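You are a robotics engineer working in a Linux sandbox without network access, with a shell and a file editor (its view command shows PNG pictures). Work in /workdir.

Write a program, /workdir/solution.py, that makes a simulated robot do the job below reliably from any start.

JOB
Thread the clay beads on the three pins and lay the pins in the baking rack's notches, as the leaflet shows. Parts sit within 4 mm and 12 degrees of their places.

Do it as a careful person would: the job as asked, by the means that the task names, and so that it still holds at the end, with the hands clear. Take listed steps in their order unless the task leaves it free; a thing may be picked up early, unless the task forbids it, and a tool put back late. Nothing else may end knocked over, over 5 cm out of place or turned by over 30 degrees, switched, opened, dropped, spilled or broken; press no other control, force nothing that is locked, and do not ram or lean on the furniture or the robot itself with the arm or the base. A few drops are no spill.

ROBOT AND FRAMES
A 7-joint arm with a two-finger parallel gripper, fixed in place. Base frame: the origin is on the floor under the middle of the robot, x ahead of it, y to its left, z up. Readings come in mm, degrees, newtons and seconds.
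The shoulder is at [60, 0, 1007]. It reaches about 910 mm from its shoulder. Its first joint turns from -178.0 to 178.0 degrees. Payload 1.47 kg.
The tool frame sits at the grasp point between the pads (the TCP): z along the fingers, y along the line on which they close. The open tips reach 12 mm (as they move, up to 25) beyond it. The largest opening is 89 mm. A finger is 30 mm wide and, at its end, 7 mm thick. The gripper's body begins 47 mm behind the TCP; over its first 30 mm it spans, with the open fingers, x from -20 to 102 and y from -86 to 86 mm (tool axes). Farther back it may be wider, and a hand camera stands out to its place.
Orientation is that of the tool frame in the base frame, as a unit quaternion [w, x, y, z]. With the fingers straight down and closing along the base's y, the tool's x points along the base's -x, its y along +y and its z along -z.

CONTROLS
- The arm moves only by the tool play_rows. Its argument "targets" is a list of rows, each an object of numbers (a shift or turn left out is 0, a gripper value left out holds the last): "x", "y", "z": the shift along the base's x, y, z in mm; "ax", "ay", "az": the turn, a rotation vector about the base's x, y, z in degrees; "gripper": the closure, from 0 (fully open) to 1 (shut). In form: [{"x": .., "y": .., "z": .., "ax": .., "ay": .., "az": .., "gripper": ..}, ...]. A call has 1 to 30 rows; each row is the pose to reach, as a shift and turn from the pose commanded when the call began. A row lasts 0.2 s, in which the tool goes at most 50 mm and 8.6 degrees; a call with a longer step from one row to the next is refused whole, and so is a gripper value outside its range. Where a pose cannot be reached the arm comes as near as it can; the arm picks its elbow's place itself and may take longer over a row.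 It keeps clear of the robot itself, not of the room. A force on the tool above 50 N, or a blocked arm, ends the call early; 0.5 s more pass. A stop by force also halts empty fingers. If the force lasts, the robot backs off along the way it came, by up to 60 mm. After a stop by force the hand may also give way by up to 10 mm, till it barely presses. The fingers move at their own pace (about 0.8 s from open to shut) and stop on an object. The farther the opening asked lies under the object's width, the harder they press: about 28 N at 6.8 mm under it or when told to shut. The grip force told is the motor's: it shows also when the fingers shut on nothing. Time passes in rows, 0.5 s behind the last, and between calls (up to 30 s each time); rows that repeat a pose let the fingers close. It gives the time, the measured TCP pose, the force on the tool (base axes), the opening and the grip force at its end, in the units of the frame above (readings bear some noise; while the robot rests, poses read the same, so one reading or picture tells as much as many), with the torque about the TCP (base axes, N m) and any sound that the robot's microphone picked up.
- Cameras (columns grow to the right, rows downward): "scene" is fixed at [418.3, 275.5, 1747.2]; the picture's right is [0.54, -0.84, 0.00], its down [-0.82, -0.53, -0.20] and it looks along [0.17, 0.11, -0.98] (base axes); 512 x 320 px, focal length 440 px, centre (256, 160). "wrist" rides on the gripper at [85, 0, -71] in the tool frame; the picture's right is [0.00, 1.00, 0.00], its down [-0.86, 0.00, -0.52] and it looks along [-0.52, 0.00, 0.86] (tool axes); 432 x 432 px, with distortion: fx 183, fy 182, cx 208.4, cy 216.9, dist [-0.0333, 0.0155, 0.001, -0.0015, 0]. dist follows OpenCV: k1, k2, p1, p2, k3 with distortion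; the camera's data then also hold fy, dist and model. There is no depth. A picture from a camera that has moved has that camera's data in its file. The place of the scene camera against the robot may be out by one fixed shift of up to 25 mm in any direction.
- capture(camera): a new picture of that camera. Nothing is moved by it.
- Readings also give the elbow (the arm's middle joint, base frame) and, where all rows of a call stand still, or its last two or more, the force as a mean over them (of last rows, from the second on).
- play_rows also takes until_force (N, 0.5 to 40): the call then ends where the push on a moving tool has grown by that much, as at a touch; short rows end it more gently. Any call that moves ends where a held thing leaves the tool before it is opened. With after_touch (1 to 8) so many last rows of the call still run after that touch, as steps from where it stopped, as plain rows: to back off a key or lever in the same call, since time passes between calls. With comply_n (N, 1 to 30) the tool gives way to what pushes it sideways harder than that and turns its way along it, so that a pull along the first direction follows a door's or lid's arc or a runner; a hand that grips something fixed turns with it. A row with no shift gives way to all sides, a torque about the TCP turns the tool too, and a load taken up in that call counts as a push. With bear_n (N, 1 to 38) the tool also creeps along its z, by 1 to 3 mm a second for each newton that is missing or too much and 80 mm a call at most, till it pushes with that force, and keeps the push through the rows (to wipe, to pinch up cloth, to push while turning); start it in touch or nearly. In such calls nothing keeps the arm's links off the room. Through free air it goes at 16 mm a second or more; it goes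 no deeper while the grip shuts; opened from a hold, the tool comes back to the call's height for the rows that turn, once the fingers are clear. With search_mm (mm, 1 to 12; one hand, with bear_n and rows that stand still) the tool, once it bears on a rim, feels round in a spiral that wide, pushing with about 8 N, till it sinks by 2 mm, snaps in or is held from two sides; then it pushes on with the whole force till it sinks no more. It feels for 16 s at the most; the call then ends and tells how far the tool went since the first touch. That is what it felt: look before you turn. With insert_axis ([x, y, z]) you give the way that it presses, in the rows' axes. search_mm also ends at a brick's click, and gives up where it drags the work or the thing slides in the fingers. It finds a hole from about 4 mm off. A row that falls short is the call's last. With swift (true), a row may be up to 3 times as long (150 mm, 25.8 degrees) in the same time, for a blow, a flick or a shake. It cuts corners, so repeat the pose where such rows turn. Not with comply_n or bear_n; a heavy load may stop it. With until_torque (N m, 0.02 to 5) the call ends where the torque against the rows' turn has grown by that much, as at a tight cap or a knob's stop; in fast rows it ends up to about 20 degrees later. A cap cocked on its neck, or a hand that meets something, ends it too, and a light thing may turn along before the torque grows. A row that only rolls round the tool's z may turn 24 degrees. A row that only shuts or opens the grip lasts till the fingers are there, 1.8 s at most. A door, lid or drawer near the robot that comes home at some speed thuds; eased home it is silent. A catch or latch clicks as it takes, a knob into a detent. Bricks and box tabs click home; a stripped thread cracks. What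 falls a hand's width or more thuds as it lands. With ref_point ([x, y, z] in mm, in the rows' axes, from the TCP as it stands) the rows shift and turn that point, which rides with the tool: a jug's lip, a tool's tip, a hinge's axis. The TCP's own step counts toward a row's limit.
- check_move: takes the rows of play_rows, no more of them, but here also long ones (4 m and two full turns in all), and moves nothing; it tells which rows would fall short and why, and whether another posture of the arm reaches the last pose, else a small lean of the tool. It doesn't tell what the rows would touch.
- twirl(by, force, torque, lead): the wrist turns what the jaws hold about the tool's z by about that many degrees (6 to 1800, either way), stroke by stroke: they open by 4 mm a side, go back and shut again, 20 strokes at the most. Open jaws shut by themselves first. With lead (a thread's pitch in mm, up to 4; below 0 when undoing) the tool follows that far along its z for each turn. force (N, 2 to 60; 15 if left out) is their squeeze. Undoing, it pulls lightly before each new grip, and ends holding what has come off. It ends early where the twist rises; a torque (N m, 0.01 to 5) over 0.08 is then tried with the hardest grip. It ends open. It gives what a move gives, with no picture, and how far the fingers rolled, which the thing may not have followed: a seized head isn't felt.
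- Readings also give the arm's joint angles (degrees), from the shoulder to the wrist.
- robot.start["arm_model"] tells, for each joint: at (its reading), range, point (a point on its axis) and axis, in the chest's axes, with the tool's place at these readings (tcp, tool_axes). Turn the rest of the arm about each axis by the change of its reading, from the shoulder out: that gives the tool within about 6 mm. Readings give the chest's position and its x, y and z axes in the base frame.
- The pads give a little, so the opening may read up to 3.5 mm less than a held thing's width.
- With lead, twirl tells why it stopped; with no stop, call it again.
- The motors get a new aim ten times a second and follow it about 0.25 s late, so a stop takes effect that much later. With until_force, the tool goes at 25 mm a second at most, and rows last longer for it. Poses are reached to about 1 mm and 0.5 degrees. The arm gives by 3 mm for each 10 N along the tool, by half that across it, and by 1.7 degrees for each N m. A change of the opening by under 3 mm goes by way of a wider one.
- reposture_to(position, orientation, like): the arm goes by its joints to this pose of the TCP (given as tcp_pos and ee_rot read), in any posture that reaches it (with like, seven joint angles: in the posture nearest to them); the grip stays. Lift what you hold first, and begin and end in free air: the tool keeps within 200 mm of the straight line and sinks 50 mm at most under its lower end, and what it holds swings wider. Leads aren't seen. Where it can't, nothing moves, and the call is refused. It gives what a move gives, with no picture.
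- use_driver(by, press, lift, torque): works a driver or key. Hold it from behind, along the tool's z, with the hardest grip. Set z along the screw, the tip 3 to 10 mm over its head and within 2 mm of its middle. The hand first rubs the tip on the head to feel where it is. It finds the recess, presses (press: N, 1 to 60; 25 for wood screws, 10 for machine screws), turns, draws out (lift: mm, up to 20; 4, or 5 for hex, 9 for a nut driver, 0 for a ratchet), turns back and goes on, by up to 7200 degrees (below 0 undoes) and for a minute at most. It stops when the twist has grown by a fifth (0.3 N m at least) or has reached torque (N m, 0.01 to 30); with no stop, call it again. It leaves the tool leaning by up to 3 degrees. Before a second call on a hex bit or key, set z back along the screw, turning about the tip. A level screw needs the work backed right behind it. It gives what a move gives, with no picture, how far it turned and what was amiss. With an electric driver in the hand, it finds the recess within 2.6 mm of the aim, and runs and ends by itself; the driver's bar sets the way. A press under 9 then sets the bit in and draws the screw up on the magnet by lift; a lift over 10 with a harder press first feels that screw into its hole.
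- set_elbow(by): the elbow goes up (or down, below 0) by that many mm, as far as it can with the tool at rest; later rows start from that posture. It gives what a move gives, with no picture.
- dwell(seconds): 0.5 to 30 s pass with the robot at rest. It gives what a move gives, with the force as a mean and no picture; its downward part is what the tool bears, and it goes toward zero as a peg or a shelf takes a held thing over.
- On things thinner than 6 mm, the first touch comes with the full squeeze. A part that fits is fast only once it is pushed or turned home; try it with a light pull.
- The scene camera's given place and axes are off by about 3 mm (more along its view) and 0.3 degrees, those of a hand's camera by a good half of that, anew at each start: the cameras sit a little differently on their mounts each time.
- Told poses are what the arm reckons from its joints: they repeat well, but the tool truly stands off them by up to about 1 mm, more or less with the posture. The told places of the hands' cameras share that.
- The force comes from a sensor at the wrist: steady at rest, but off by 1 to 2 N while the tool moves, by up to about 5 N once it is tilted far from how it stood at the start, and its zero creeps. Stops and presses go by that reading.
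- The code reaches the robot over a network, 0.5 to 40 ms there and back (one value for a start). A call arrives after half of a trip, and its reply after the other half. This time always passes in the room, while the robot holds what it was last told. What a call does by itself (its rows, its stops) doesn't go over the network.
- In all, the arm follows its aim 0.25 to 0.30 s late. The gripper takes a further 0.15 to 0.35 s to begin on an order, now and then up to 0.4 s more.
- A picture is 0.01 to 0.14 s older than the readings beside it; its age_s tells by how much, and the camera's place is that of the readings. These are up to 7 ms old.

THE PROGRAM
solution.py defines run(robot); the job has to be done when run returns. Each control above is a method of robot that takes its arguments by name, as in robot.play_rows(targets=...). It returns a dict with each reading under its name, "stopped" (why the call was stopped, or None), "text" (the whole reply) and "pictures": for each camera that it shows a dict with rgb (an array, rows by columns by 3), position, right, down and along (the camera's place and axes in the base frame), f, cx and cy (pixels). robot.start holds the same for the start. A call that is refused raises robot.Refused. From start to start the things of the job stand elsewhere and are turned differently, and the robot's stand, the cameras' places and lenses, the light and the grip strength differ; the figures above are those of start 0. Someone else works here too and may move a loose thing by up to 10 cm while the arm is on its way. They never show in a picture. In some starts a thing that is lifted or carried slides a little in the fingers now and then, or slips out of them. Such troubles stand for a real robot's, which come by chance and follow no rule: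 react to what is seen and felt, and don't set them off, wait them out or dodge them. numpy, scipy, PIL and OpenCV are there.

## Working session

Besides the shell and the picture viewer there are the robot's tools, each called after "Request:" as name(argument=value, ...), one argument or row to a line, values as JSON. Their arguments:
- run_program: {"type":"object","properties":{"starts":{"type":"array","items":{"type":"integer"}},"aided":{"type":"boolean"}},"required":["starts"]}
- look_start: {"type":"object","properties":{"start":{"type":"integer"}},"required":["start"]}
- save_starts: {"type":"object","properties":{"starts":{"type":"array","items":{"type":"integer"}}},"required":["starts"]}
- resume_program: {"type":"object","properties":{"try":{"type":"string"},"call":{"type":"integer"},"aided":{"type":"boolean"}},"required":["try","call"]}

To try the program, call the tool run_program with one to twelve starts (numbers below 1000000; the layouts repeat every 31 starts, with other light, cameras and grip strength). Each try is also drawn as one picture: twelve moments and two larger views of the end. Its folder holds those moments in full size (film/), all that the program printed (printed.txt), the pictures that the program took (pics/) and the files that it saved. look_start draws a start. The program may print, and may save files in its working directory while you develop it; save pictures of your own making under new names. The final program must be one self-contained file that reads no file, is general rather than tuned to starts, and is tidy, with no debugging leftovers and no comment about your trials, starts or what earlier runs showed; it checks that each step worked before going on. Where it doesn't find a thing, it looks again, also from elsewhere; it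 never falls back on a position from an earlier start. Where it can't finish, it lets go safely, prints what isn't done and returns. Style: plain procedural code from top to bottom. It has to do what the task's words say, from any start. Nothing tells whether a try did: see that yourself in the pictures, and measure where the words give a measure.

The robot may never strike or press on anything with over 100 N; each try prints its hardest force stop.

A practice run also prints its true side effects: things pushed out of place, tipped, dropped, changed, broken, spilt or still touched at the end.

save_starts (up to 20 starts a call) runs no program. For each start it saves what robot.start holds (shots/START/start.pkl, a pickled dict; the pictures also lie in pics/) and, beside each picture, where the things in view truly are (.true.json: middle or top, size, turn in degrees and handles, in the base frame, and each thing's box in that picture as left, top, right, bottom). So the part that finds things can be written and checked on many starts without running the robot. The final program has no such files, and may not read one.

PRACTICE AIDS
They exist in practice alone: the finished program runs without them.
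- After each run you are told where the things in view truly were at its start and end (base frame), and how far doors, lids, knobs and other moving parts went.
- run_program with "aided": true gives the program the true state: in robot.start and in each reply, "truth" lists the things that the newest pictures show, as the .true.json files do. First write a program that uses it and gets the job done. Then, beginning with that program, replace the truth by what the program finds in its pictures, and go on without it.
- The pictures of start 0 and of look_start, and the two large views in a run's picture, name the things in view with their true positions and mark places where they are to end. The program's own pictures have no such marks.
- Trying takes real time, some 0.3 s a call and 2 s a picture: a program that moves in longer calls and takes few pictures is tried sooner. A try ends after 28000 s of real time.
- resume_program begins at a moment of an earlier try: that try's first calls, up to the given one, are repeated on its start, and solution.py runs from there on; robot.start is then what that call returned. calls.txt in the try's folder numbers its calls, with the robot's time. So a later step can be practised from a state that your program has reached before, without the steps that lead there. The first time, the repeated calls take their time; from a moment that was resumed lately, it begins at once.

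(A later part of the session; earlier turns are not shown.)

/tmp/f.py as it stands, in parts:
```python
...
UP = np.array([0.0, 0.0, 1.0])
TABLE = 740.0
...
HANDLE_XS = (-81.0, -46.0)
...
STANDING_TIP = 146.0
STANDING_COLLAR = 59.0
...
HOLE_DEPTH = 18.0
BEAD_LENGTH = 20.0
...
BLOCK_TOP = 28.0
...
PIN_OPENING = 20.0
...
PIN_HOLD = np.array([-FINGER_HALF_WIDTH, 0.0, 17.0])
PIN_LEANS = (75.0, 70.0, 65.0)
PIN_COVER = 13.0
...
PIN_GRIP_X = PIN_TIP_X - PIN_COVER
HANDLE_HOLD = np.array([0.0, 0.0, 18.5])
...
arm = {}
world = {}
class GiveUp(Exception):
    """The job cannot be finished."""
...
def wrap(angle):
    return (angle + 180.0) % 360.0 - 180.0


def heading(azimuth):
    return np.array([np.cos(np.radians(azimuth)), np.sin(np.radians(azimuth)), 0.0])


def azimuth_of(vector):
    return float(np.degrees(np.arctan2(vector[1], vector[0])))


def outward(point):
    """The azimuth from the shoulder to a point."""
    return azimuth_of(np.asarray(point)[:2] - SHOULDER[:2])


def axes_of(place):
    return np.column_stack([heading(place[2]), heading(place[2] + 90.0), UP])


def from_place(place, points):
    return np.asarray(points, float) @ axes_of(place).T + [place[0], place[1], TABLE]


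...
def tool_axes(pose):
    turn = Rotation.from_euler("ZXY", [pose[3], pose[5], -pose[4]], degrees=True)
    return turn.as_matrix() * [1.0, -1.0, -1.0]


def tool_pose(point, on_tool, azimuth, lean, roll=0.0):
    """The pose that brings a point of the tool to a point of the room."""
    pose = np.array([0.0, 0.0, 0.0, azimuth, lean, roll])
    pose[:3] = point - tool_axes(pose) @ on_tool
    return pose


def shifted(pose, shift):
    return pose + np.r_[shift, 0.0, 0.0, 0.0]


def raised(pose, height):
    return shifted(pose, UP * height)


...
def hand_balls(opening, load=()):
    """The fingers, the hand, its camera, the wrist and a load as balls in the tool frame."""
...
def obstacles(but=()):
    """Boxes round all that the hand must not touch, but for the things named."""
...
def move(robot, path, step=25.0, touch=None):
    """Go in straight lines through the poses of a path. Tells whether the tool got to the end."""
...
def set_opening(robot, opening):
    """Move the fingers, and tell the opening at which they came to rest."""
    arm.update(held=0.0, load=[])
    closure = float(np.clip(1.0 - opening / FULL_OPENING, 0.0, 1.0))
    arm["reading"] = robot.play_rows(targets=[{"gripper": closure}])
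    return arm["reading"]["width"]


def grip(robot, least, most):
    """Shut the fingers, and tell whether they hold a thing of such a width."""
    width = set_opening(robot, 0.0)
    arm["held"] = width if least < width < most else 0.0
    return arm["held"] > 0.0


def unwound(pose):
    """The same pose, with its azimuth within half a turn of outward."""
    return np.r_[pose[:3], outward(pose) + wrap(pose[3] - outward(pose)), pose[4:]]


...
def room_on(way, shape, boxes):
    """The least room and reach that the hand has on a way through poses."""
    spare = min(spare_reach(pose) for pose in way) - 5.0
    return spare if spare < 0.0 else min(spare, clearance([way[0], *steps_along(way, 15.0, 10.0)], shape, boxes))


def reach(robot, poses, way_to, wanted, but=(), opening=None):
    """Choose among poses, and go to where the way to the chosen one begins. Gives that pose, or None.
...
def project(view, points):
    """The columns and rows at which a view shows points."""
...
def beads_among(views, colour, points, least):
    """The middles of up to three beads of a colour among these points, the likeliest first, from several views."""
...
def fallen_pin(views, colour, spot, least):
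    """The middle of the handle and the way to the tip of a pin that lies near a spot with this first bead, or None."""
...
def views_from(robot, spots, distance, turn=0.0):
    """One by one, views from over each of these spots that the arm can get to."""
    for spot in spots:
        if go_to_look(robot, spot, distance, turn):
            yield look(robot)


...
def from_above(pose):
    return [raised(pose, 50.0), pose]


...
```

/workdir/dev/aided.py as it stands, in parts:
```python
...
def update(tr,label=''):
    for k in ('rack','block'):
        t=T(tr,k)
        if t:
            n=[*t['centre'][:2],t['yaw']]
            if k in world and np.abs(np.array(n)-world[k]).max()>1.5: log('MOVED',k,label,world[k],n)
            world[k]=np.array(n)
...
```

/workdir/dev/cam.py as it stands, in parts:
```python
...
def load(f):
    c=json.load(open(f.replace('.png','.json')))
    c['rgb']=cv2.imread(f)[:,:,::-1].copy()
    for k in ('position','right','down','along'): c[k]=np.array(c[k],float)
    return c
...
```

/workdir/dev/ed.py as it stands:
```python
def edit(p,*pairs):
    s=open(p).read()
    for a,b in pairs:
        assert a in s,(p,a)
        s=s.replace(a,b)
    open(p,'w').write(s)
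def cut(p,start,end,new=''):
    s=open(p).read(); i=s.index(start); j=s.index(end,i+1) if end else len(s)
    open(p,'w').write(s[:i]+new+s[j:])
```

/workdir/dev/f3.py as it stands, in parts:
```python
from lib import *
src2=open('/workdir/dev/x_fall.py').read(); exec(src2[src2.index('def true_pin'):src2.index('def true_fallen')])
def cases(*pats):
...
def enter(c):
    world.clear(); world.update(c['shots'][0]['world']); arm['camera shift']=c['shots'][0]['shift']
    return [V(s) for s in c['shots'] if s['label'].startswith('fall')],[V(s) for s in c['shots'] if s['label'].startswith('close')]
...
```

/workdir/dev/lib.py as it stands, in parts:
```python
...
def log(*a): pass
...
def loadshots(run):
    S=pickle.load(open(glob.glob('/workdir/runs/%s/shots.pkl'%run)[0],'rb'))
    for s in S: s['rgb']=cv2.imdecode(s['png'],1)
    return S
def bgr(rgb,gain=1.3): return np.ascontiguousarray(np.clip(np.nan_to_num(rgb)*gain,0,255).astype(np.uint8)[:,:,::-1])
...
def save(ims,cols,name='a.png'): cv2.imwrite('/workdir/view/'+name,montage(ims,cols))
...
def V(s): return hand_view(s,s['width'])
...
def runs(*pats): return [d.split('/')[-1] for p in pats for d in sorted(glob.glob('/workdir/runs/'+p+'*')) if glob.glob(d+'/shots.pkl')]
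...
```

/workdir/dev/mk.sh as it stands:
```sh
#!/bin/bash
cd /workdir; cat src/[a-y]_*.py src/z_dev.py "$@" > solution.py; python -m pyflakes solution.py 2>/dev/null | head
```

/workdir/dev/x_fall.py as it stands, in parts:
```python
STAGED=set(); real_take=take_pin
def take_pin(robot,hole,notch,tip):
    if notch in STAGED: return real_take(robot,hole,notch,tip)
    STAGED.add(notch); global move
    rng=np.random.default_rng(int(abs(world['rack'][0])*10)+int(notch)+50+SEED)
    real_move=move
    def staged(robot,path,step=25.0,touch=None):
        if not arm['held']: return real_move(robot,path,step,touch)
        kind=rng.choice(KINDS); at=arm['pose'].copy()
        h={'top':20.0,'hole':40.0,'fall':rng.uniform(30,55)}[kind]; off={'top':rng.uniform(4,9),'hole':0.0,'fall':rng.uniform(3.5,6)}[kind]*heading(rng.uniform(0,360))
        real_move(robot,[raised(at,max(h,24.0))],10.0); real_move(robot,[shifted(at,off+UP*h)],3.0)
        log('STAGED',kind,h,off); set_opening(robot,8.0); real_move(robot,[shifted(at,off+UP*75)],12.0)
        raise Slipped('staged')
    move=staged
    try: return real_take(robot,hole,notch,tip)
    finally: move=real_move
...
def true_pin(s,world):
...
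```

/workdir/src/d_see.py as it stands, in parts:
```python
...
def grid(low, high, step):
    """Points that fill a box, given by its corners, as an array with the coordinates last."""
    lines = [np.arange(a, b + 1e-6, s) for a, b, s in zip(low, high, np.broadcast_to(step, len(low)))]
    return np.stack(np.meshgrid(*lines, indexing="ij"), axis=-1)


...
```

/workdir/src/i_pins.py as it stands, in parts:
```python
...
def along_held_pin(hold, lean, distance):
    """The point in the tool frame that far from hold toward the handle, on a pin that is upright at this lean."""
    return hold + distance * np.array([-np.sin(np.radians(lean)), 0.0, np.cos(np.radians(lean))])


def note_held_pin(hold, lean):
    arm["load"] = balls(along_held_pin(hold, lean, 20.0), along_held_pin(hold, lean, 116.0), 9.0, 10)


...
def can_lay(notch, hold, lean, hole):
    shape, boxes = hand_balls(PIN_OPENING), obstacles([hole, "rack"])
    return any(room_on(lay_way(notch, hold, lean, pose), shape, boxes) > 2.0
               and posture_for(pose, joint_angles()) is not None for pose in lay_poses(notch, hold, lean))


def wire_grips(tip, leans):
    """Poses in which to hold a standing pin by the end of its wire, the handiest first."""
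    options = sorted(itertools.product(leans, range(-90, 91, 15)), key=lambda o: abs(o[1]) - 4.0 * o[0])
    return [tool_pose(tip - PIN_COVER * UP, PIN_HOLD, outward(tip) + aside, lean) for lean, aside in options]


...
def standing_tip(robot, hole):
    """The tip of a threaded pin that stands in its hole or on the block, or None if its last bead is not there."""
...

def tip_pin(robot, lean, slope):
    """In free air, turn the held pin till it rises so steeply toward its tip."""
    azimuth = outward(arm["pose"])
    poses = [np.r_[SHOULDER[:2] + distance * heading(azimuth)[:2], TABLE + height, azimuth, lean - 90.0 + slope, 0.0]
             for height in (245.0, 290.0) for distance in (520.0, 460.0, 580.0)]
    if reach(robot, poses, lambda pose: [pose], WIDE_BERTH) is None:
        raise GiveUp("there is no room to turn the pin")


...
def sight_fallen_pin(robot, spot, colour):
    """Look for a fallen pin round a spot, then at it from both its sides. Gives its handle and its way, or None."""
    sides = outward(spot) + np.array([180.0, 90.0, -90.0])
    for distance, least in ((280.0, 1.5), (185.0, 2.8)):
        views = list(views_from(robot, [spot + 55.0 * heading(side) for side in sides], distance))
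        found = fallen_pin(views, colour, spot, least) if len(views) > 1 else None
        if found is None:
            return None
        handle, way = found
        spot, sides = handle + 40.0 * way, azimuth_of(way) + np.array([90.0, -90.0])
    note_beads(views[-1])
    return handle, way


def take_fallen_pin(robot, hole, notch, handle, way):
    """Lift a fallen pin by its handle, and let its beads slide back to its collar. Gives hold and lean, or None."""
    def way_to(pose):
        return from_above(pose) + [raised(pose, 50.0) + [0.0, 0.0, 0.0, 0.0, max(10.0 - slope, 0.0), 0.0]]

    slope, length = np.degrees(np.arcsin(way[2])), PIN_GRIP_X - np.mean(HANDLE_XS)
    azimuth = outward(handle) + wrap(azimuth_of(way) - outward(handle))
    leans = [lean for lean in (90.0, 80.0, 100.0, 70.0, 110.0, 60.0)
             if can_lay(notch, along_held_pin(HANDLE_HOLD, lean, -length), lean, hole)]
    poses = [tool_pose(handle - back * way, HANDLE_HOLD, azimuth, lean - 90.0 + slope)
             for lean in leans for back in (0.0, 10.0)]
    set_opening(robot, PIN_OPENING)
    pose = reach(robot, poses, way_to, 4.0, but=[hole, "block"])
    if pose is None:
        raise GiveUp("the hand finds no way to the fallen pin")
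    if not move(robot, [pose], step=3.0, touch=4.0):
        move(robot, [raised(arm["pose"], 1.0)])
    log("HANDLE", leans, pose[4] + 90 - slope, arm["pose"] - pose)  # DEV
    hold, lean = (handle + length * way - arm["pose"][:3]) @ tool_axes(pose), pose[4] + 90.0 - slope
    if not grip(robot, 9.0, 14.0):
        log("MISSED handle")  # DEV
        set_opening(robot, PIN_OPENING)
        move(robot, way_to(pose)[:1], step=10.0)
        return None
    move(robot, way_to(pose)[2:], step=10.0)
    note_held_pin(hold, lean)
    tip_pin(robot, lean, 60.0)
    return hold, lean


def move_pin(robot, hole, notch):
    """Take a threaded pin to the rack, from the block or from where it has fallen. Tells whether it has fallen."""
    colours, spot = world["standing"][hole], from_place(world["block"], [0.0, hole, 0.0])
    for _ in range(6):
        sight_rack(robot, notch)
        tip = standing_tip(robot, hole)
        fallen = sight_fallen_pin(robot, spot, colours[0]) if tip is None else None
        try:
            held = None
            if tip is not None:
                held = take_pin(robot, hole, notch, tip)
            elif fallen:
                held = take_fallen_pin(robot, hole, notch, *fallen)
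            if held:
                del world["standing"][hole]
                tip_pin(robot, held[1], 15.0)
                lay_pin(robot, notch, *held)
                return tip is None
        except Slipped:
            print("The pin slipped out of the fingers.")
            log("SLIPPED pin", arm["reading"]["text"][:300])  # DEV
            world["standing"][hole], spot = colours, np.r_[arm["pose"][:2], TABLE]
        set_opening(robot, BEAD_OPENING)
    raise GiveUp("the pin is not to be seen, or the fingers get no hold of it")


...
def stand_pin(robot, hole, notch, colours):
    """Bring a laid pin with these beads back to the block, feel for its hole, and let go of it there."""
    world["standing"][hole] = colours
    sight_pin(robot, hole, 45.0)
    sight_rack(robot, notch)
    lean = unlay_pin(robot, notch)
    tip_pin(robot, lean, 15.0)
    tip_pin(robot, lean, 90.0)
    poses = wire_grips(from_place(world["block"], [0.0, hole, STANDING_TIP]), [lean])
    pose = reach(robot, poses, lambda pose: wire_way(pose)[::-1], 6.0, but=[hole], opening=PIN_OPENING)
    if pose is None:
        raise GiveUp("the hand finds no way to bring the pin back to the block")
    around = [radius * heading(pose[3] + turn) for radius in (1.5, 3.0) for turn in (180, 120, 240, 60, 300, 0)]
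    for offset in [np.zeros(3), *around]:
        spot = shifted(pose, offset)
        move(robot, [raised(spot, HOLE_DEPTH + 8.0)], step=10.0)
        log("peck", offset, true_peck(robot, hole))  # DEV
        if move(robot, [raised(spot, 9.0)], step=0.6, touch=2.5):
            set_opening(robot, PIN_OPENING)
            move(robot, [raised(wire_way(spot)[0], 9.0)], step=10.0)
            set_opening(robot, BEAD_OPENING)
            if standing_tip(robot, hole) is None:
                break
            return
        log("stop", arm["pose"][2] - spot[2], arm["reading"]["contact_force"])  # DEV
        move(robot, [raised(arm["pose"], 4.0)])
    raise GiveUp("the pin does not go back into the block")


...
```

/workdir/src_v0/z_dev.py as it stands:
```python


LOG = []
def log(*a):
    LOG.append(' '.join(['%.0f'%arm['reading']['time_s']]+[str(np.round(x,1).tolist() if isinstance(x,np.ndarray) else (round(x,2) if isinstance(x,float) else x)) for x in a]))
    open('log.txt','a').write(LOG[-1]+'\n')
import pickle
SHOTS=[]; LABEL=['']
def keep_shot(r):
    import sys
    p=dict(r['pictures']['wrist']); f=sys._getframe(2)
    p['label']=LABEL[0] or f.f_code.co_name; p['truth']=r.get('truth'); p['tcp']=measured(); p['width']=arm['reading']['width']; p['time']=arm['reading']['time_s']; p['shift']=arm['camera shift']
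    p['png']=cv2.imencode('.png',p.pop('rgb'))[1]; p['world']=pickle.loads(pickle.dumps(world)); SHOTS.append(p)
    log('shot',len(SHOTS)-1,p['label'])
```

View /workdir/runs/052_start8/film.png

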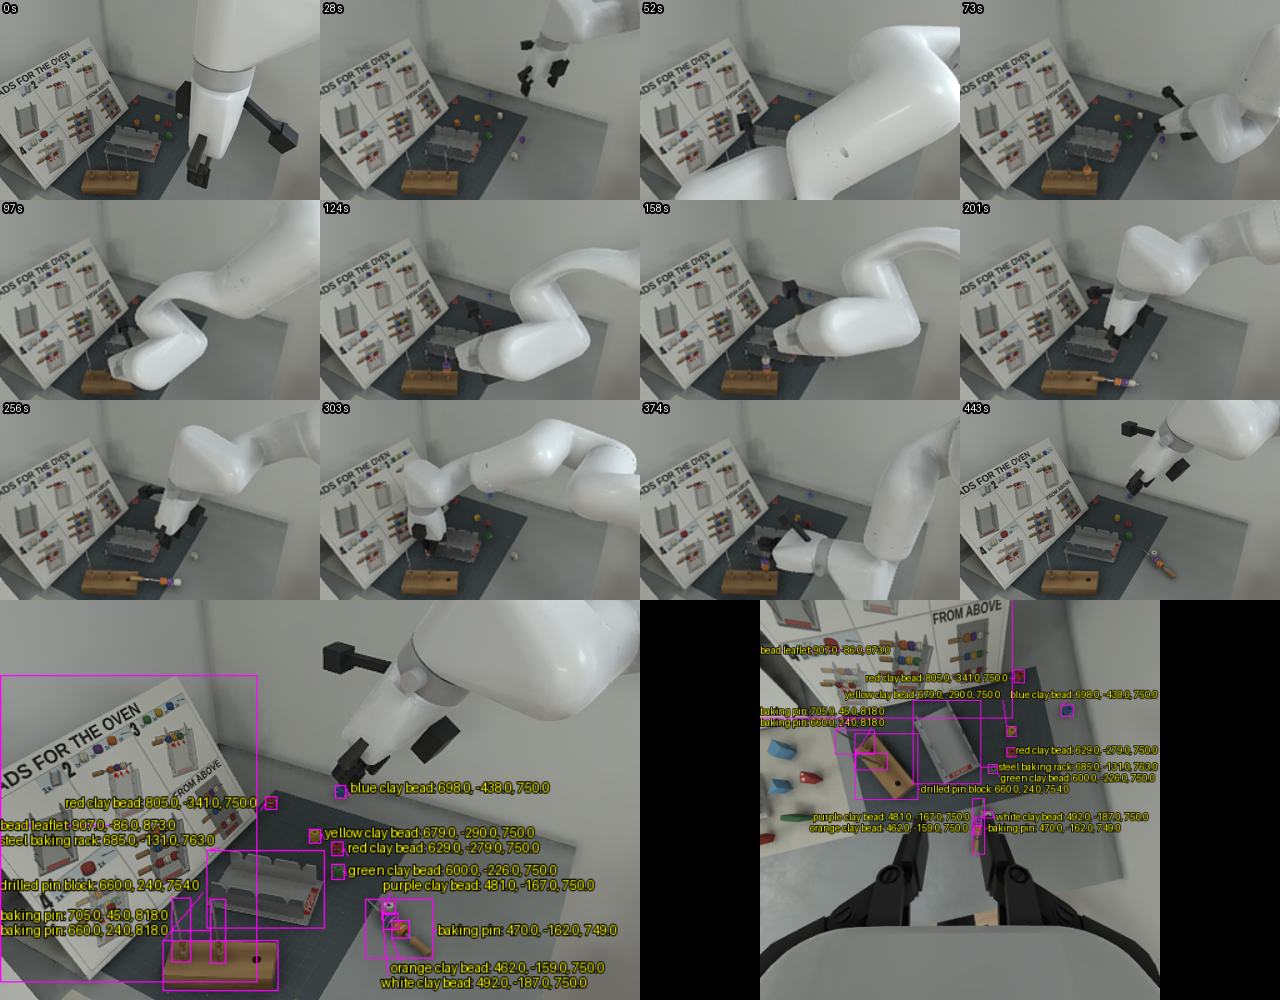

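```bash
cd /workdir/dev && cat > f9.py <<'E'
from f3 import *
def cases2(*pats):
    out=[]
    for r in runs(*pats):
        S=loadshots(r); k=0
        while k<len(S):
            if S[k]['label'].startswith('sight_fallen'):
                g=[]
                while k<len(S) and S[k]['label'].startswith('sight_fallen'): g.append(S[k]); k+=1
                f=[x for x in (true_pin(s,s['world']) for s in g) if x]
                if len(g)==5 and f:
                    w=g[0]['world']; hole=[y for y,c in w['standing'].items() if len(c)==3][0]
                    for i,s in enumerate(g): s['label']='fall' if i<3 else 'close'
                    out.append(dict(run=r,shots=g,true=f[-1],hole=hole,colours=w['standing'][hole]))
            else: k+=1
    return out
if __name__=='__main__':
    C=[c for c in pickle.load(open('fall.pkl','rb')) if c['true'] is not None]+cases2('052_')
    pickle.dump(C,open('fall2.pkl','wb'))
    for i,c in enumerate(C):
        far,near=enter(c); h,d,b=c['true']
        if not near: print(i,'no near'); continue
        row=[]
        for views in (near,far+near):
            f=fallen_pin(views,c['colours'][0],h+40*d,0.0)
            row.append(None if f is None else np.r_[(f[0]-h)@axes_of([0,0,azimuth_of(d)]),wrap(azimuth_of(f[1])-azimuth_of(d))])
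        print(i,c['run'],b,*row)
E
time python3 f9.py
```

```text
0 049_start1 [16, 36] [ 0.1 -0.5  0.5  0.1] [ 0.3 -0.7  1.4  0.3]
1 049_start10 [11, 30, 51] [-0.7 -0.7  1.6 -0.1] [-0.2 -0.6  2.1 -0.1]
2 049_start10 [4, 24, 44] [ 0.6 -1.   0.4  0. ] [ 1.2 -1.2  0.9  0.5]
3 049_start10 [-14, 6, 29] [-0.8  0.6  2.2 -1.4] [-0.6  0.4  2.2 -1.2]
4 049_start11 [-9, 16, 37] [ 0.1  1.5  2.4 -0.4] [ 0.5  1.6  2.4 -0.4]
5 049_start11 [-22, -1, 20] [1.  0.3 1.7 0.5] [1.7 0.4 4.  0.8]
6 049_start11 [-4, 16, 36] [-0.2  1.1  0.4 -0.3] [ 0.5  1.2  1.6 -0.3]
7 049_start12 [-24, -3, 19] [ 1.9  2.7  5.2 -1.7] [ 1.5  2.8  4.5 -1.5]
8 049_start12 [18, 37] [-0.1 -1.7  2.   0.9] [ 0.2 -1.6  2.6  0.9]
9 049_start12 [25, 45] [-0.2 -0.8  1.2  0.4] [ 0.2 -0.8  2.1  0.2]
10 049_start13 [-20, 1, 21] [-1.   0.6 -0.3 -0.6] [-0.4  0.9  1.7 -1.1]
11 049_start13 [2, 22, 42] [-0.1 -1.4 -2.1  1.1] [ 0.8 -0.9  0.3  0.3]
12 049_start14 [20, 40] [ 1.3 -0.2  0.2  0.4] [ 2.3 -0.4  1.6  0.7]
13 049_start14 [27, 47] [ 0.8 -1.2  0.3  0.5] [ 0.9 -1.5  1.   0.5]
14 049_start2 [-13, 7, 28] [ 1.1 -1.7  2.3  0.4] [ 1.1 -1.2  2.7  0.2]
15 049_start3 [10, 30, 51] [-0.8 -2.4 -9.5  1.4] [1.2 1.2 5.3 0.4]
16 049_start3 [22, 42] [ 0.4  0.8 -0.6 -0.5] [ 0.7  0.9  0.2 -0.2]
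17 049_start4 [14, 35] [ 0.1  0.5  1.1 -0. ] [ 0.6  0.5  1.7 -0.3]
18 049_start6 [10, 30] [ 0.5 -1.3  3.1  0.4] [ 1.2 -1.   2.8  0.4]
19 049_start7 [22, 42] [ 0.7 -0.7  0.9  0.4] [ 1.4 -0.6  1.6  0.4]
20 049_start8 [-12, 8, 29] [-0.9 -0.5  0.3  0. ] [ 0.2 -0.3  1.7 -0.2]
21 049_start8 [-22, -2, 17] [-18.9 -22.5 -23.3 129.2] [-18.6 -22.3 -21.3 130.7]
22 052_start1 [1, 21, 41] [ 0.5 -0.8  1.1 -0.1] [ 0.7 -0.9  1.5 -0.1]
23 052_start1 [3, 24, 43] [ 1.1 -1.5 -0.1  0.8] [ 1.6 -1.5  0.6  0.8]Traceback (most recent call last):
  File "/workdir/dev/f9.py", line 25, in <module>
    f=fallen_pin(views,c['colours'][0],h+40*d,0.0)
  File "/workdir/src/all", line 1068, in fallen_pin
TypeError: 'NoneType' object is not subscriptable

real	2m30.656s
user	2m29.499s
sys	0m20.670s
```

```bash
cd /workdir/dev && cat > f10.py <<'E'
from f3 import *
C=pickle.load(open('fall2.pkl','rb')); ims=[]
for i,c in enumerate(C):
    if i<24: continue
    far,near=enter(c); h,d,b=c['true']; row=[]
    for views in (near,far+near):
        f=fallen_pin(views,c['colours'][0],h+40*d,0.1)
        row.append(None if f is None else np.r_[(f[0]-h)@axes_of([0,0,azimuth_of(d)]),wrap(azimuth_of(f[1])-azimuth_of(d))])
    print(i,c['run'],b,c['colours'],h,*row)
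for c in (C[23],C[-1]):
    far,near=enter(c); h,d,b=c['true']
    for v in far+near:
        m=project(v,h+50*d).astype(int); im=cv2.copyMakeBorder(bgr(v['whole']),100,100,100,100,0)[m[1]+10:m[1]+190,m[0]+10:m[0]+190]
        ims.append(cv2.resize(im,None,fx=1.7,fy=1.7,interpolation=cv2.INTER_CUBIC))
save(ims,5)
E
time python3 f10.py
```

```text
24 052_start12 [-22, -1, 18] ['orange', 'purple', 'white'] [ 673.8 -105.5  779.8] [  63.5   30.7  -39.7 -172.4] None
25 052_start17 [7, 26, 46] ['blue', 'yellow', 'green'] [656.5  13.1 778.1] [ 0.3 -0.   1.1 -0.4] [ 0.8 -0.2  1.3 -0.4]
26 052_start17 [14, 35] ['red', 'white', 'red'] [727.2   4.5 778.1] [15.1 -0.1 -3.6  1.1] [1.6 0.1 1.8 0.8]
27 052_start3 [-9, 11, 31] ['blue', 'yellow', 'green'] [620.1   6.4 778.6] [ 0.3  0.4 -0.1 -0.3] [ 1.3 -0.1  1.3 -0.3]
28 052_start5 [1, 22, 41] ['orange', 'purple', 'white'] [609.1  65.5 777.1] [ 0.1 -0.8  1.3 -0.3] [ 0.7 -1.1  1.5 -0.3]
29 052_start8 [-7, 13, 32] ['orange', 'purple', 'white'] [590.1 -10.8 773.2] [ 0.1  0.4  1.2 -0.1] [0.3 0.2 1.7 0.2]
30 052_start8 [13, 32] ['orange', 'purple', 'white'] [594.6  -9.3 774.4] [ 0.7 -0.7  1.6  0.9] [ 0.5 -0.8  1.7  0.7]
real	0m38.519s
user	0m39.807s
sys	0m6.543s
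```

View /workdir/view/a.png

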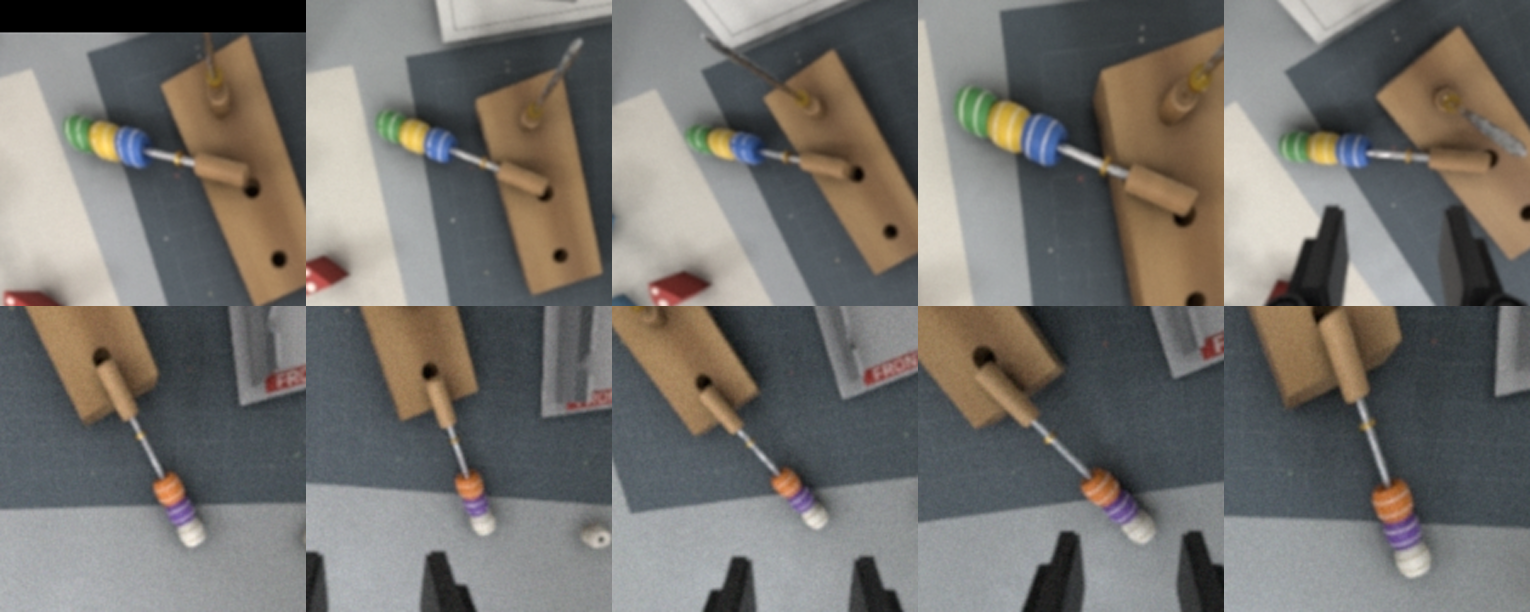

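```bash
cd /workdir && python3 - <<'E'
import sys; sys.path.insert(0,'dev')
from ed import *
edit('src/i_pins.py',
('''    sides = outward(spot) + np.array([180.0, 90.0, -90.0])
    for distance, least in ((280.0, 1.5), (185.0, 2.8)):
        views = list(views_from(robot, [spot + 55.0 * heading(side) for side in sides], distance))
''','''    sides, views = outward(spot) + np.array([180.0, 90.0, -90.0]), []
    for distance, least in ((280.0, 1.5), (185.0, 2.5)):
        views += views_from(robot, [spot + 55.0 * heading(side) for side in sides], distance)
'''),
('''    around = [radius * heading(pose[3] + turn) for radius in (1.5, 3.0) for turn in (180, 120, 240, 60, 300, 0)]
    for offset in [np.zeros(3), *around]:
        spot = shifted(pose, offset)
''','''    for ahead, aside in sorted(grid((-10, -3), (8, 3), 1.5).reshape(-1, 2), key=lambda o: np.hypot(o[0], 1.6 * o[1])):
        spot = shifted(pose, ahead * heading(pose[3]) + aside * heading(pose[3] + 90.0))
'''),
('log("peck", offset, true_peck','log("peck", ahead, aside, true_peck'))
cut('src/i_pins.py','def take_fallen_pin','    if not grip(robot, 9.0, 14.0):','''def handle_grip(handle, way, lean, roll):
    """The pose in which to take a pin by its handle so that it is upright at this lean."""
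    slope = np.arcsin(way[2] / np.cos(np.radians(roll)))
    azimuth = azimuth_of(way) + azimuth_of([np.cos(slope), np.sin(slope) * np.sin(np.radians(roll))])
    return unwound(tool_pose(handle, HANDLE_HOLD, azimuth, lean - 90.0 + np.degrees(slope), roll))


def take_fallen_pin(robot, hole, notch, handle, way):
    """Lift a fallen pin by its handle, and let its beads slide back to its collar. Gives hold and lean, or None."""
    def lean_of(pose):
        on_tool = way @ tool_axes(pose)
        return np.degrees(np.arctan2(on_tool[0], -on_tool[2]))

    def way_to(pose):
        return from_above(pose) + [np.r_[raised(pose, 50.0)[:4], max(lean_of(pose) - 80.0, pose[4]), pose[5]]]

    length = PIN_GRIP_X - np.mean(HANDLE_XS)
    leans = [lean for lean in (90.0, 80.0, 100.0, 70.0, 110.0, 60.0)
             if can_lay(notch, along_held_pin(HANDLE_HOLD, lean, -length), lean, hole)]
    poses = [handle_grip(handle - back * way, way, lean, roll)
             for roll in (0.0, 20.0, -20.0, 35.0, -35.0) for lean in leans for back in (0.0, 10.0)]
    set_opening(robot, PIN_OPENING)
    pose = reach(robot, poses, way_to, 4.0, but=[hole, "block"])
    if pose is None:
        raise GiveUp("the hand finds no way to the fallen pin")
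    if not move(robot, [pose], step=3.0, touch=4.0):
        move(robot, [raised(arm["pose"], 1.0)])
    log("HANDLE", leans, lean_of(pose), pose[5], arm["pose"] - pose)  # DEV
    hold, lean = (handle + length * way - arm["pose"][:3]) @ tool_axes(pose), lean_of(pose)
''')
E
grep -n "def grid" -A6 src/d_see.py
cat > dev/f11.py <<'E'
from f3 import *
C=pickle.load(open('fall2.pkl','rb'))
def lean_of(pose,way):
    on_tool = way @ tool_axes(pose)
    return np.degrees(np.arctan2(on_tool[0], -on_tool[2])),on_tool[1]
h,d,b=C[23]['true']
for roll in (0,20,-35):
    print(roll,lean_of(handle_grip(h,d,80.0,roll),d))
for i,c in enumerate(C):
    far,near=enter(c); h,d,b=c['true']
    if abs(d[2])>0.45: continue
    shape=hand_balls(PIN_OPENING); boxes=obstacles([c['hole'],'block']); row=[]
    for roll in (0,20,-20,35,-35):
        best=-99
        for lean in (90,80,100,70,110,60):
            for back in (0,10):
                p=handle_grip(h-back*d,d,lean,roll)
                way=from_above(p)+[np.r_[raised(p,50.0)[:4],max(lean-80.0,p[4]),p[5]]]
                best=max(best,room_on(way,shape,boxes))
        row.append(best)
    print(i,np.array(row))
E
cd dev; python3 f11.py
```

```text
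36:def grid(low, high, step):
37-    """Points that fill a box, given by its corners, as an array with the coordinates last."""
38-    lines = [np.arange(a, b + 1e-6, s) for a, b, s in zip(low, high, np.broadcast_to(step, len(low)))]
39-    return np.stack(np.meshgrid(*lines, indexing="ij"), axis=-1)
40-
41-
42-def climb(score, start, steps, finest):
0 (np.float64(80.0), np.float64(-1.6291398888855818e-16))
20 (np.float64(80.00000000000001), np.float64(-2.9358359350905755e-16))
-35 (np.float64(80.00000000000001), np.float64(2.5211780599697853e-16))
0 [46.4 45.1 31.7 41.7 12.4]
1 [37.9 43.5 23.1 50.1 15.6]
2 [53.4 59.9 49.1 52.2 42.9]
3 [53.7 43.6 39.4 28.5 25.1]
4 [37.2 21.7 18.  -6.2 -8.4]
5 [24.8 -0.6 20.4  3.5 -6.6]
6 [ 44.7  47.5 -23.6  50.3 -81.6]
7 [ 6.2  3.7 14.6 13.7 15.1]
8 [ 21.1  22.8 -55.4  23.6 -99. ]
9 [ 15.5  15.9 -62.4  15.7 -99. ]
10 [ 9.6 25.   2.9 26.1 -4.1]
11 [  0.9  14.9  -5.3  18.6 -10.8]
12 [22.9 13.3 28.5  7.2 28.8]
13 [32.2 33.5 23.  34.3 13.2]
14 [16.3 -0.  16.2 -3.7 15.4]
15 [10.3  5.9 28.7 -3.2 33. ]
16 [ 14.2  23.8   3.1  25.  -56.4]
17 [45.1 44.1 45.7 29.1 44.7]
18 [  0.3  -3.8   0.2 -18.   -3.9]
19 [ 6.3 -2.9 27.8 -3.  28.9]
20 [ -7.5  -9.9  -6.5 -20.   -8.5]
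21 [ -5.3  -5.  -42.   -6.3 -99. ]
22 [49.4 44.1 31.6 36.2 12.7]
23 [  1.9   0.9  12.6 -53.6  15.6]
25 [33.9 21.9 35.1 -2.9 36.8]
26 [ 43.   46.  -33.4  49.  -95.5]
27 [57.3 41.7 69.8  7.1 57.7]
28 [ 10.1  -2.2  26.6 -17.1  27.7]
29 [54.7 55.  37.3 47.1 17.2]
30 [40.2 41.2 37.6 40.2 18.8]
```

```bash
cd /workdir && cp -r src keep/src_v5b && python3 - <<'E'
import sys; sys.path.insert(0,'dev')
from ed import *
cut('src/i_pins.py','def wire_grips','def tip_pin','''def wire_grips(tip, way, leans):
    """Poses in which to take the end of a pin's wire so that it is upright at one of these leans, handiest first."""
    poses = []
    for lean, aside in sorted(itertools.product(leans, range(-90, 91, 15)), key=lambda o: abs(o[1]) - 4.0 * o[0]):
        azimuth = outward(tip) + aside
        ahead, left, up = way @ axes_of([0.0, 0.0, azimuth])
        slant, roll = np.degrees([np.arcsin(ahead), np.arctan2(-left, up)])
        poses.append(tool_pose(tip - PIN_COVER * way, PIN_HOLD, azimuth, lean - slant, roll))
    return [pose for pose in poses if pose[4] <= max(PIN_LEANS)]


def wire_way(pose, way=UP):
    """The way to such a pose from the side, and on up along the pin."""
    return [shifted(pose, 25.0 * way - 50.0 * heading(pose[3])), pose, shifted(pose, 75.0 * way)]


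def standing_pin(robot, hole):
    """The tip of a threaded pin at its hole and the way up to it, or None if its last bead does not show there.

    After a slip the pin may stand on top of the block, or lean in the mouth of its hole.
    """
    sighted = sight_pin(robot, hole, 45.0)
    if sighted is None:
        raise GiveUp("the hand finds no way to the threaded pin")
    tip, _, views = sighted
    colours = world["standing"][hole]
    seat = from_place(world["block"], [0.0, hole, STANDING_COLLAR + BEAD_LENGTH * (len(colours) - 0.5)])
    for spread, step in ((18.0, 1.5), (50.0, 2.5)):
        points = seat + grid((-spread, -spread, -6), (spread, spread, 24), step).reshape(-1, 3)
        for bead in beads_among(views, colours[-1], points, 0.58):
            log("top bead", bead - seat)  # DEV
            if bead[2] > seat[2] + 14.0:
                return np.r_[bead[:2], tip[2] + HOLE_DEPTH], UP
            if np.linalg.norm((bead - seat)[:2]) < 12.0:
                return tip, UP
            way = bead - from_place(world["block"], [0.0, hole, BLOCK_TOP - 6.0])
            way /= np.linalg.norm(way)
            return bead + (tip[2] - seat[2]) * way, way
    return None


def take_pin(robot, hole, notch, tip, way):
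    """Draw a pin out of the block by the end of its wire. Gives the hand's hold and lean, or None."""
    leans = [lean for lean in PIN_LEANS if can_lay(notch, PIN_HOLD, lean, hole)]
    set_opening(robot, PIN_OPENING)
    pose = reach(robot, wire_grips(tip, way, leans), lambda pose: wire_way(pose, way), 6.0, but=[hole])
    if pose is None:
        raise GiveUp("the hand finds no way to take the pin to its notches")
    before, _, lifted = wire_way(pose, way)
    if not (move(robot, [pose], step=5.0, touch=4.0) and grip(robot, 2.0, 6.0)):
        log("MISSED pin")  # DEV
        set_opening(robot, PIN_OPENING)
        move(robot, [before], step=10.0)
        return None
    move(robot, [lifted], step=12.0)
    return PIN_HOLD, upright_lean(pose, way)


''')
edit('src/i_pins.py',
('''def note_held_pin(''','''def upright_lean(pose, way):
    """The lean at which a pin is upright that points this way when the hand takes it in a pose."""
    on_tool = way @ tool_axes(pose)
    return np.degrees(np.arctan2(on_tool[0], -on_tool[2]))


def note_held_pin('''),
('''    def lean_of(pose):
        on_tool = way @ tool_axes(pose)
        return np.degrees(np.arctan2(on_tool[0], -on_tool[2]))

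    def way_to(pose):
        return from_above(pose) + [np.r_[raised(pose, 50.0)[:4], max(lean_of(pose) - 80.0, pose[4]), pose[5]]]
''','''    def way_to(pose):
        tip_up = max(upright_lean(pose, way) - 80.0, pose[4])
        return from_above(pose) + [np.r_[raised(pose, 50.0)[:4], tip_up, pose[5]]]
'''),
('leans, lean_of(pose), pose[5]','leans, upright_lean(pose, way), pose[5]'),
('@ tool_axes(pose), lean_of(pose)','@ tool_axes(pose), upright_lean(pose, way)'),
('''    move(robot, [lifted], step=12.0)
    return PIN_HOLD, upright_lean(pose, way)
''','''    move(robot, [lifted], step=12.0)
    lean = upright_lean(pose, way)
    note_held_pin(PIN_HOLD, lean)
    return PIN_HOLD, lean
'''),
('''        tip = standing_tip(robot, hole)
        fallen = sight_fallen_pin(robot, spot, colours[0]) if tip is None else None
''','''        standing = standing_pin(robot, hole)
        fallen = None if standing else sight_fallen_pin(robot, spot, colours[0])
'''),
('''            if tip is not None:
                held = take_pin(robot, hole, notch, tip)
''','''            if standing:
                held = take_pin(robot, hole, notch, *standing)
'''),
('return tip is None\n','return not standing\n'),
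('STANDING_TIP]), [lean])','STANDING_TIP]), UP, [lean])'),
('if standing_tip(robot, hole) is None:','if not standing_pin(robot, hole):'))
E
python3 dev/final.py /tmp/f.py; cat dev/x_peck.py
cat > dev/f12.py <<'E'
from lib import *
import time
# top-bead search on every standing_tip pair of views of the staged runs
for r in runs('052_','051_start7'):
    S=loadshots(r)
    for k in range(len(S)-1):
        if all(s['label'].startswith('sight_pin<standing') for s in S[k:k+2]):
            world.clear(); world.update(S[k+1]['world']); arm['camera shift']=S[k]['shift']
            hs=[y for y,c in world['standing'].items() if c]
            if not hs: continue
            hole=hs[0]; views=[V(s) for s in S[k:k+2]]
            tip=from_place(world['block'],[0,hole,STANDING_TIP])
            sight_pin=lambda *a:(tip,0,views)
            t=time.time(); f=standing_pin(None,hole); t=time.time()-t
            P=[u for s in S[k:k+2] for u in s['truth'] if 'baking pin' in u['name']]
            P.sort(key=lambda u:np.linalg.norm(np.array(u['centre'])-tip+68*UP))
            if f: print(r,k,'centre err',f[0]-68*f[1]-P[0]['centre'],'tilt %.0f'%np.degrees(np.arccos(f[1][2])),P[0]['tilt'],'%.1fs'%t)
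            else: print(r,k,None,np.array(P[0]['centre'])-tip+68*UP if P else '',P[0]['tilt'] if P else '','%.1fs'%t)
E
cd dev; python3 f12.py
```

```text
unused top: []
UNDEFINED in laid_beads {'offsets'}
lines 1803 long: []

def real_run(robot):
    read_start(robot); world.clear()
    world.update(beads=[], standing={hole: [] for hole in HOLE_YS}, laid=[], settled=set())
    survey(robot); notch,colours=LEAFLET[0]; hole=nearest_pin()
    for c in colours[:2]: add_bead(robot,hole,c)
    try:
        for k in range(5):
            set_opening(robot,BEAD_OPENING)
            held=take_pin(robot,hole,notch,sight_pin(robot,hole,45.0)[0]); pose=raised(arm['pose'],-75.0)
            if False:
                for ax in (0,90):
                    res=[]
                    for d in np.arange(-3,3.1,0.5):
                        spot=shifted(pose,d*heading(pose[3]+ax)); move(robot,[raised(spot,25.0)],step=10.0)
                        res.append(int(move(robot,[raised(spot,7.0)],step=2.0,touch=3.0))); move(robot,[raised(spot,25.0)],step=10.0)
                    log('CAPTURE',ax,res)
                move(robot,[raised(pose,75.0)])
            del world['standing'][hole]; tip_pin(robot,held[1],15.0); lay_pin(robot,notch,*held)
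            set_opening(robot,RACK_OPENING)
            log('COUNT',[measure_pin(robot,notch,colours[:n]) is not None for n in (3,2,1)])
            stand_pin(robot,hole,notch,list(colours[:2])); log('STOOD')
    except GiveUp as e: log('GAVEUP',e)
def judge(robot): pass

def true_peck(robot,hole):
    r=robot.capture(camera='wrist'); tr=r['truth']; b=[t for t in tr if 'block' in t['name']]
    p=sorted([t for t in tr if 'baking pin' in t['name']],key=lambda t:np.linalg.norm(np.array(t['centre'])-arm['pose'][:3]+55*UP))
    if not b or not p: return 'not seen'
    h=from_place([*b[0]['centre'][:2],world['block'][2]+wrap(2*(b[0]['yaw']-world['block'][2]))/2],[0,hole,0]); A=axes_of([0,0,arm['pose'][3]])
    grip=measured()[0]+measured()[1]@PIN_HOLD
    return 'centre-hole %s grip-hole %s tilt %s'%(fmt((np.array(p[0]['centre'])-h)@A),fmt((grip-h)@A),p[0]['tilt'])Traceback (most recent call last):
  File "/workdir/dev/f12.py", line 14, in <module>
    t=time.time(); f=standing_pin(None,hole); t=time.time()-t
                     ~~~~~~~~~~~~^^^^^^^^^^^
  File "/workdir/src/all", line 1522, in standing_pin
  File "/workdir/src/all", line 1363, in sight_pin
  File "/workdir/src/all", line 518, in reach
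  File "/workdir/src/all", line 513, in got_to
  File "/workdir/src/all", line 485, in travel
KeyError: 'reading'
```

```bash
cd /workdir/dev && sed -i 's/^import time/import time, lib/; s/            sight_pin=lambda/            lib.sight_pin=lambda/' f12.py && python3 f12.py
```

```text
052_start1 16 centre err [0.8 0.4 0. ] tilt 0 0 0.1s
052_start1 20 None [47.7  9.6  0. ] 0 0.3s
052_start1 50 centre err [1.6 0.4 0. ] tilt 0 0 0.1s
052_start1 54 None [47.6  9.8  0. ] 0 0.2s
052_start12 16 centre err [1.2 0.8 0. ] tilt 0 0 0.1s
052_start12 20 centre err [-1.7  2.8  5.3] tilt 23 29 0.3s
052_start12 27 centre err [-1.8  2.7  5.3] tilt 23 29 0.3s
052_start12 34 centre err [-1.6  2.7  5.1] tilt 23 29 0.3s
052_start12 41 centre err [-1.4  2.5  3.9] tilt 23 29 0.3s
052_start12 48 centre err [-1.6  2.7  5. ] tilt 23 29 0.3s
052_start17 16 centre err [1.4 0.8 0. ] tilt 0 0 0.1s
052_start17 20 centre err [1.4 0.8 0. ] tilt 0 0 0.1s
052_start17 46 centre err [0.7 0.9 0. ] tilt 0 0 0.1s
052_start17 50 None [46.5 16.1  0. ] 0 0.2s
052_start17 77 centre err [0.6 0.5 0. ] tilt 0 0 0.1s
052_start17 81 None [ 20.3 -60.6 -53. ] 105 0.2s
052_start3 16 centre err [ 0.8 -0.7  0. ] tilt 0 0 0.1s
052_start3 20 centre err [ 1.5 -0.5  0. ] tilt 0 0 0.1s
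052_start3 40 centre err [ 1.9 -0.9  0. ] tilt 0 0 0.1s
052_start3 44 None [ 45.5 -17.    0. ] 0 0.2s
052_start3 80 centre err [ 1.2 -0.6  0. ] tilt 0 0 0.1s
052_start3 84 centre err [ 1.5 -0.7  0. ] tilt 0 0 0.1s
052_start5 16 centre err [ 1.8 -0.7  0. ] tilt 0 0 0.1s
052_start5 20 None [46.  -9.5  0. ] 0 0.3s
052_start5 50 centre err [ 1.5 -1.5  0. ] tilt 0 0 0.1s
052_start5 54 centre err [ 1.3 -2.6  3. ] tilt 16 17 0.2s
052_start5 61 centre err [ 1.3 -2.6  3.2] tilt 16 17 0.2s
052_start5 68 centre err [ 1.7 -2.6  2. ] tilt 16 17 0.2s
052_start5 75 centre err [ 2.5 -3.2 11. ] tilt 0 17 0.1s
052_start5 82 centre err [ 1.5 -2.5  2.6] tilt 16 17 0.2s
052_start8 16 centre err [ 1.9 -0.5  0. ] tilt 0 0 0.1s
052_start8 20 None [43.3 22.8  0. ] 0 0.3s
052_start8 29 None [43.4 22.7  0. ] 0 0.3s
051_start7 25 centre err [ 0.7 -0.5  0. ] tilt 0 0 0.1s
```

```bash
cd /workdir && python3 - <<'E'
import sys; sys.path.insert(0,'dev')
from ed import *
cut('src/i_pins.py','    for spread, step in ((18.0','def take_pin','''    mouth = from_place(world["block"], [0.0, hole, BLOCK_TOP - 7.0])
    ways = grid((-0.6, -0.6, 1.0), (0.6, 0.6, 1.0), 0.015).reshape(-1, 3)
    leaning = mouth + (seat[2] - TABLE - BLOCK_TOP + HOLE_DEPTH) * ways / np.linalg.norm(ways, axis=1, keepdims=True)
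    upright = seat + grid((-15, -15, -6), (15, 15, 24), 1.5).reshape(-1, 3)
    for bead in beads_among(views, colours[-1], np.vstack([upright, leaning]), 0.58):
        log("top bead", bead - seat)  # DEV
        if bead[2] > seat[2] + 14.0:
            return np.r_[bead[:2], tip[2] + HOLE_DEPTH], UP
        if np.linalg.norm((bead - seat)[:2]) < 12.0:
            return tip, UP
        way = (bead - mouth) / np.linalg.norm(bead - mouth)
        return bead + (tip[2] - seat[2]) * way, way
    return None


''')
E
python3 dev/final.py /tmp/f.py; cd dev; python3 f12.py | grep -v "tilt 0 0"; grep -n "def middle_of_top" -A8 ../src/d_see.py
```

```text
unused top: []
UNDEFINED in laid_beads {'offsets'}
lines 1804 long: []
052_start1 20 None [47.7  9.6  0. ] 0 0.1s
052_start1 54 None [47.6  9.8  0. ] 0 0.1s
052_start12 20 centre err [-0.3  1.4 -1.8] tilt 26 29 0.1s
052_start12 27 centre err [-0.5  1.4 -1.9] tilt 26 29 0.1s
052_start12 34 centre err [-0.3  1.4 -1.9] tilt 26 29 0.1s
052_start12 41 centre err [-0.4  1.4 -1.8] tilt 26 29 0.1s
052_start12 48 centre err [-0.3  1.4 -1.9] tilt 26 29 0.1s
052_start17 50 None [46.5 16.1  0. ] 0 0.1s
052_start17 81 None [ 20.3 -60.6 -53. ] 105 0.1s
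052_start3 44 None [ 45.5 -17.    0. ] 0 0.1s
052_start5 20 None [46.  -9.5  0. ] 0 0.1s
052_start5 54 centre err [ 1.7 -2.8  1.1] tilt 17 17 0.1s
052_start5 61 centre err [ 1.8 -2.8  1.2] tilt 17 17 0.1s
052_start5 68 centre err [ 1.8 -2.7  1.2] tilt 16 17 0.1s
052_start5 75 centre err [ 1.8 -2.6  1.1] tilt 17 17 0.1s
052_start5 82 centre err [ 1.9 -2.7  1.1] tilt 17 17 0.1s
052_start8 20 None [43.3 22.8  0. ] 0 0.1s
052_start8 29 None [43.4 22.7  0. ] 0 0.1s
58:def middle_of_top(points, scores, radius):
59-    """The weighted middle of the points round the one that scores best."""
60-    near = np.linalg.norm(points - points[scores.argmax()], axis=1) < radius
61-    floor = 0.75 * scores.max() + 0.25 * max(np.median(scores), min(scores.max(), 0.0))
62-    weights = np.maximum(scores[near] - floor, 0.0) + 1e-9
63-    return weights @ points[near] / weights.sum()
64-
65-
66-def placed(places, points):
```

```bash
cd /workdir && python3 - <<'E'
import sys; sys.path.insert(0,'dev')
from ed import *
edit('dev/x_fall.py',('def take_pin(robot,hole,notch,tip):','def take_pin(robot,hole,notch,tip,way):'),('real_take(robot,hole,notch,tip)','real_take(robot,hole,notch,tip,way)'))
s=open('dev/x_peck.py').read(); open('dev/x_fall.py','a').write('\n'+s[s.index('def true_peck'):])
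E
dev/mk.sh dev/x_fall.py
```

```text
(no output)
```

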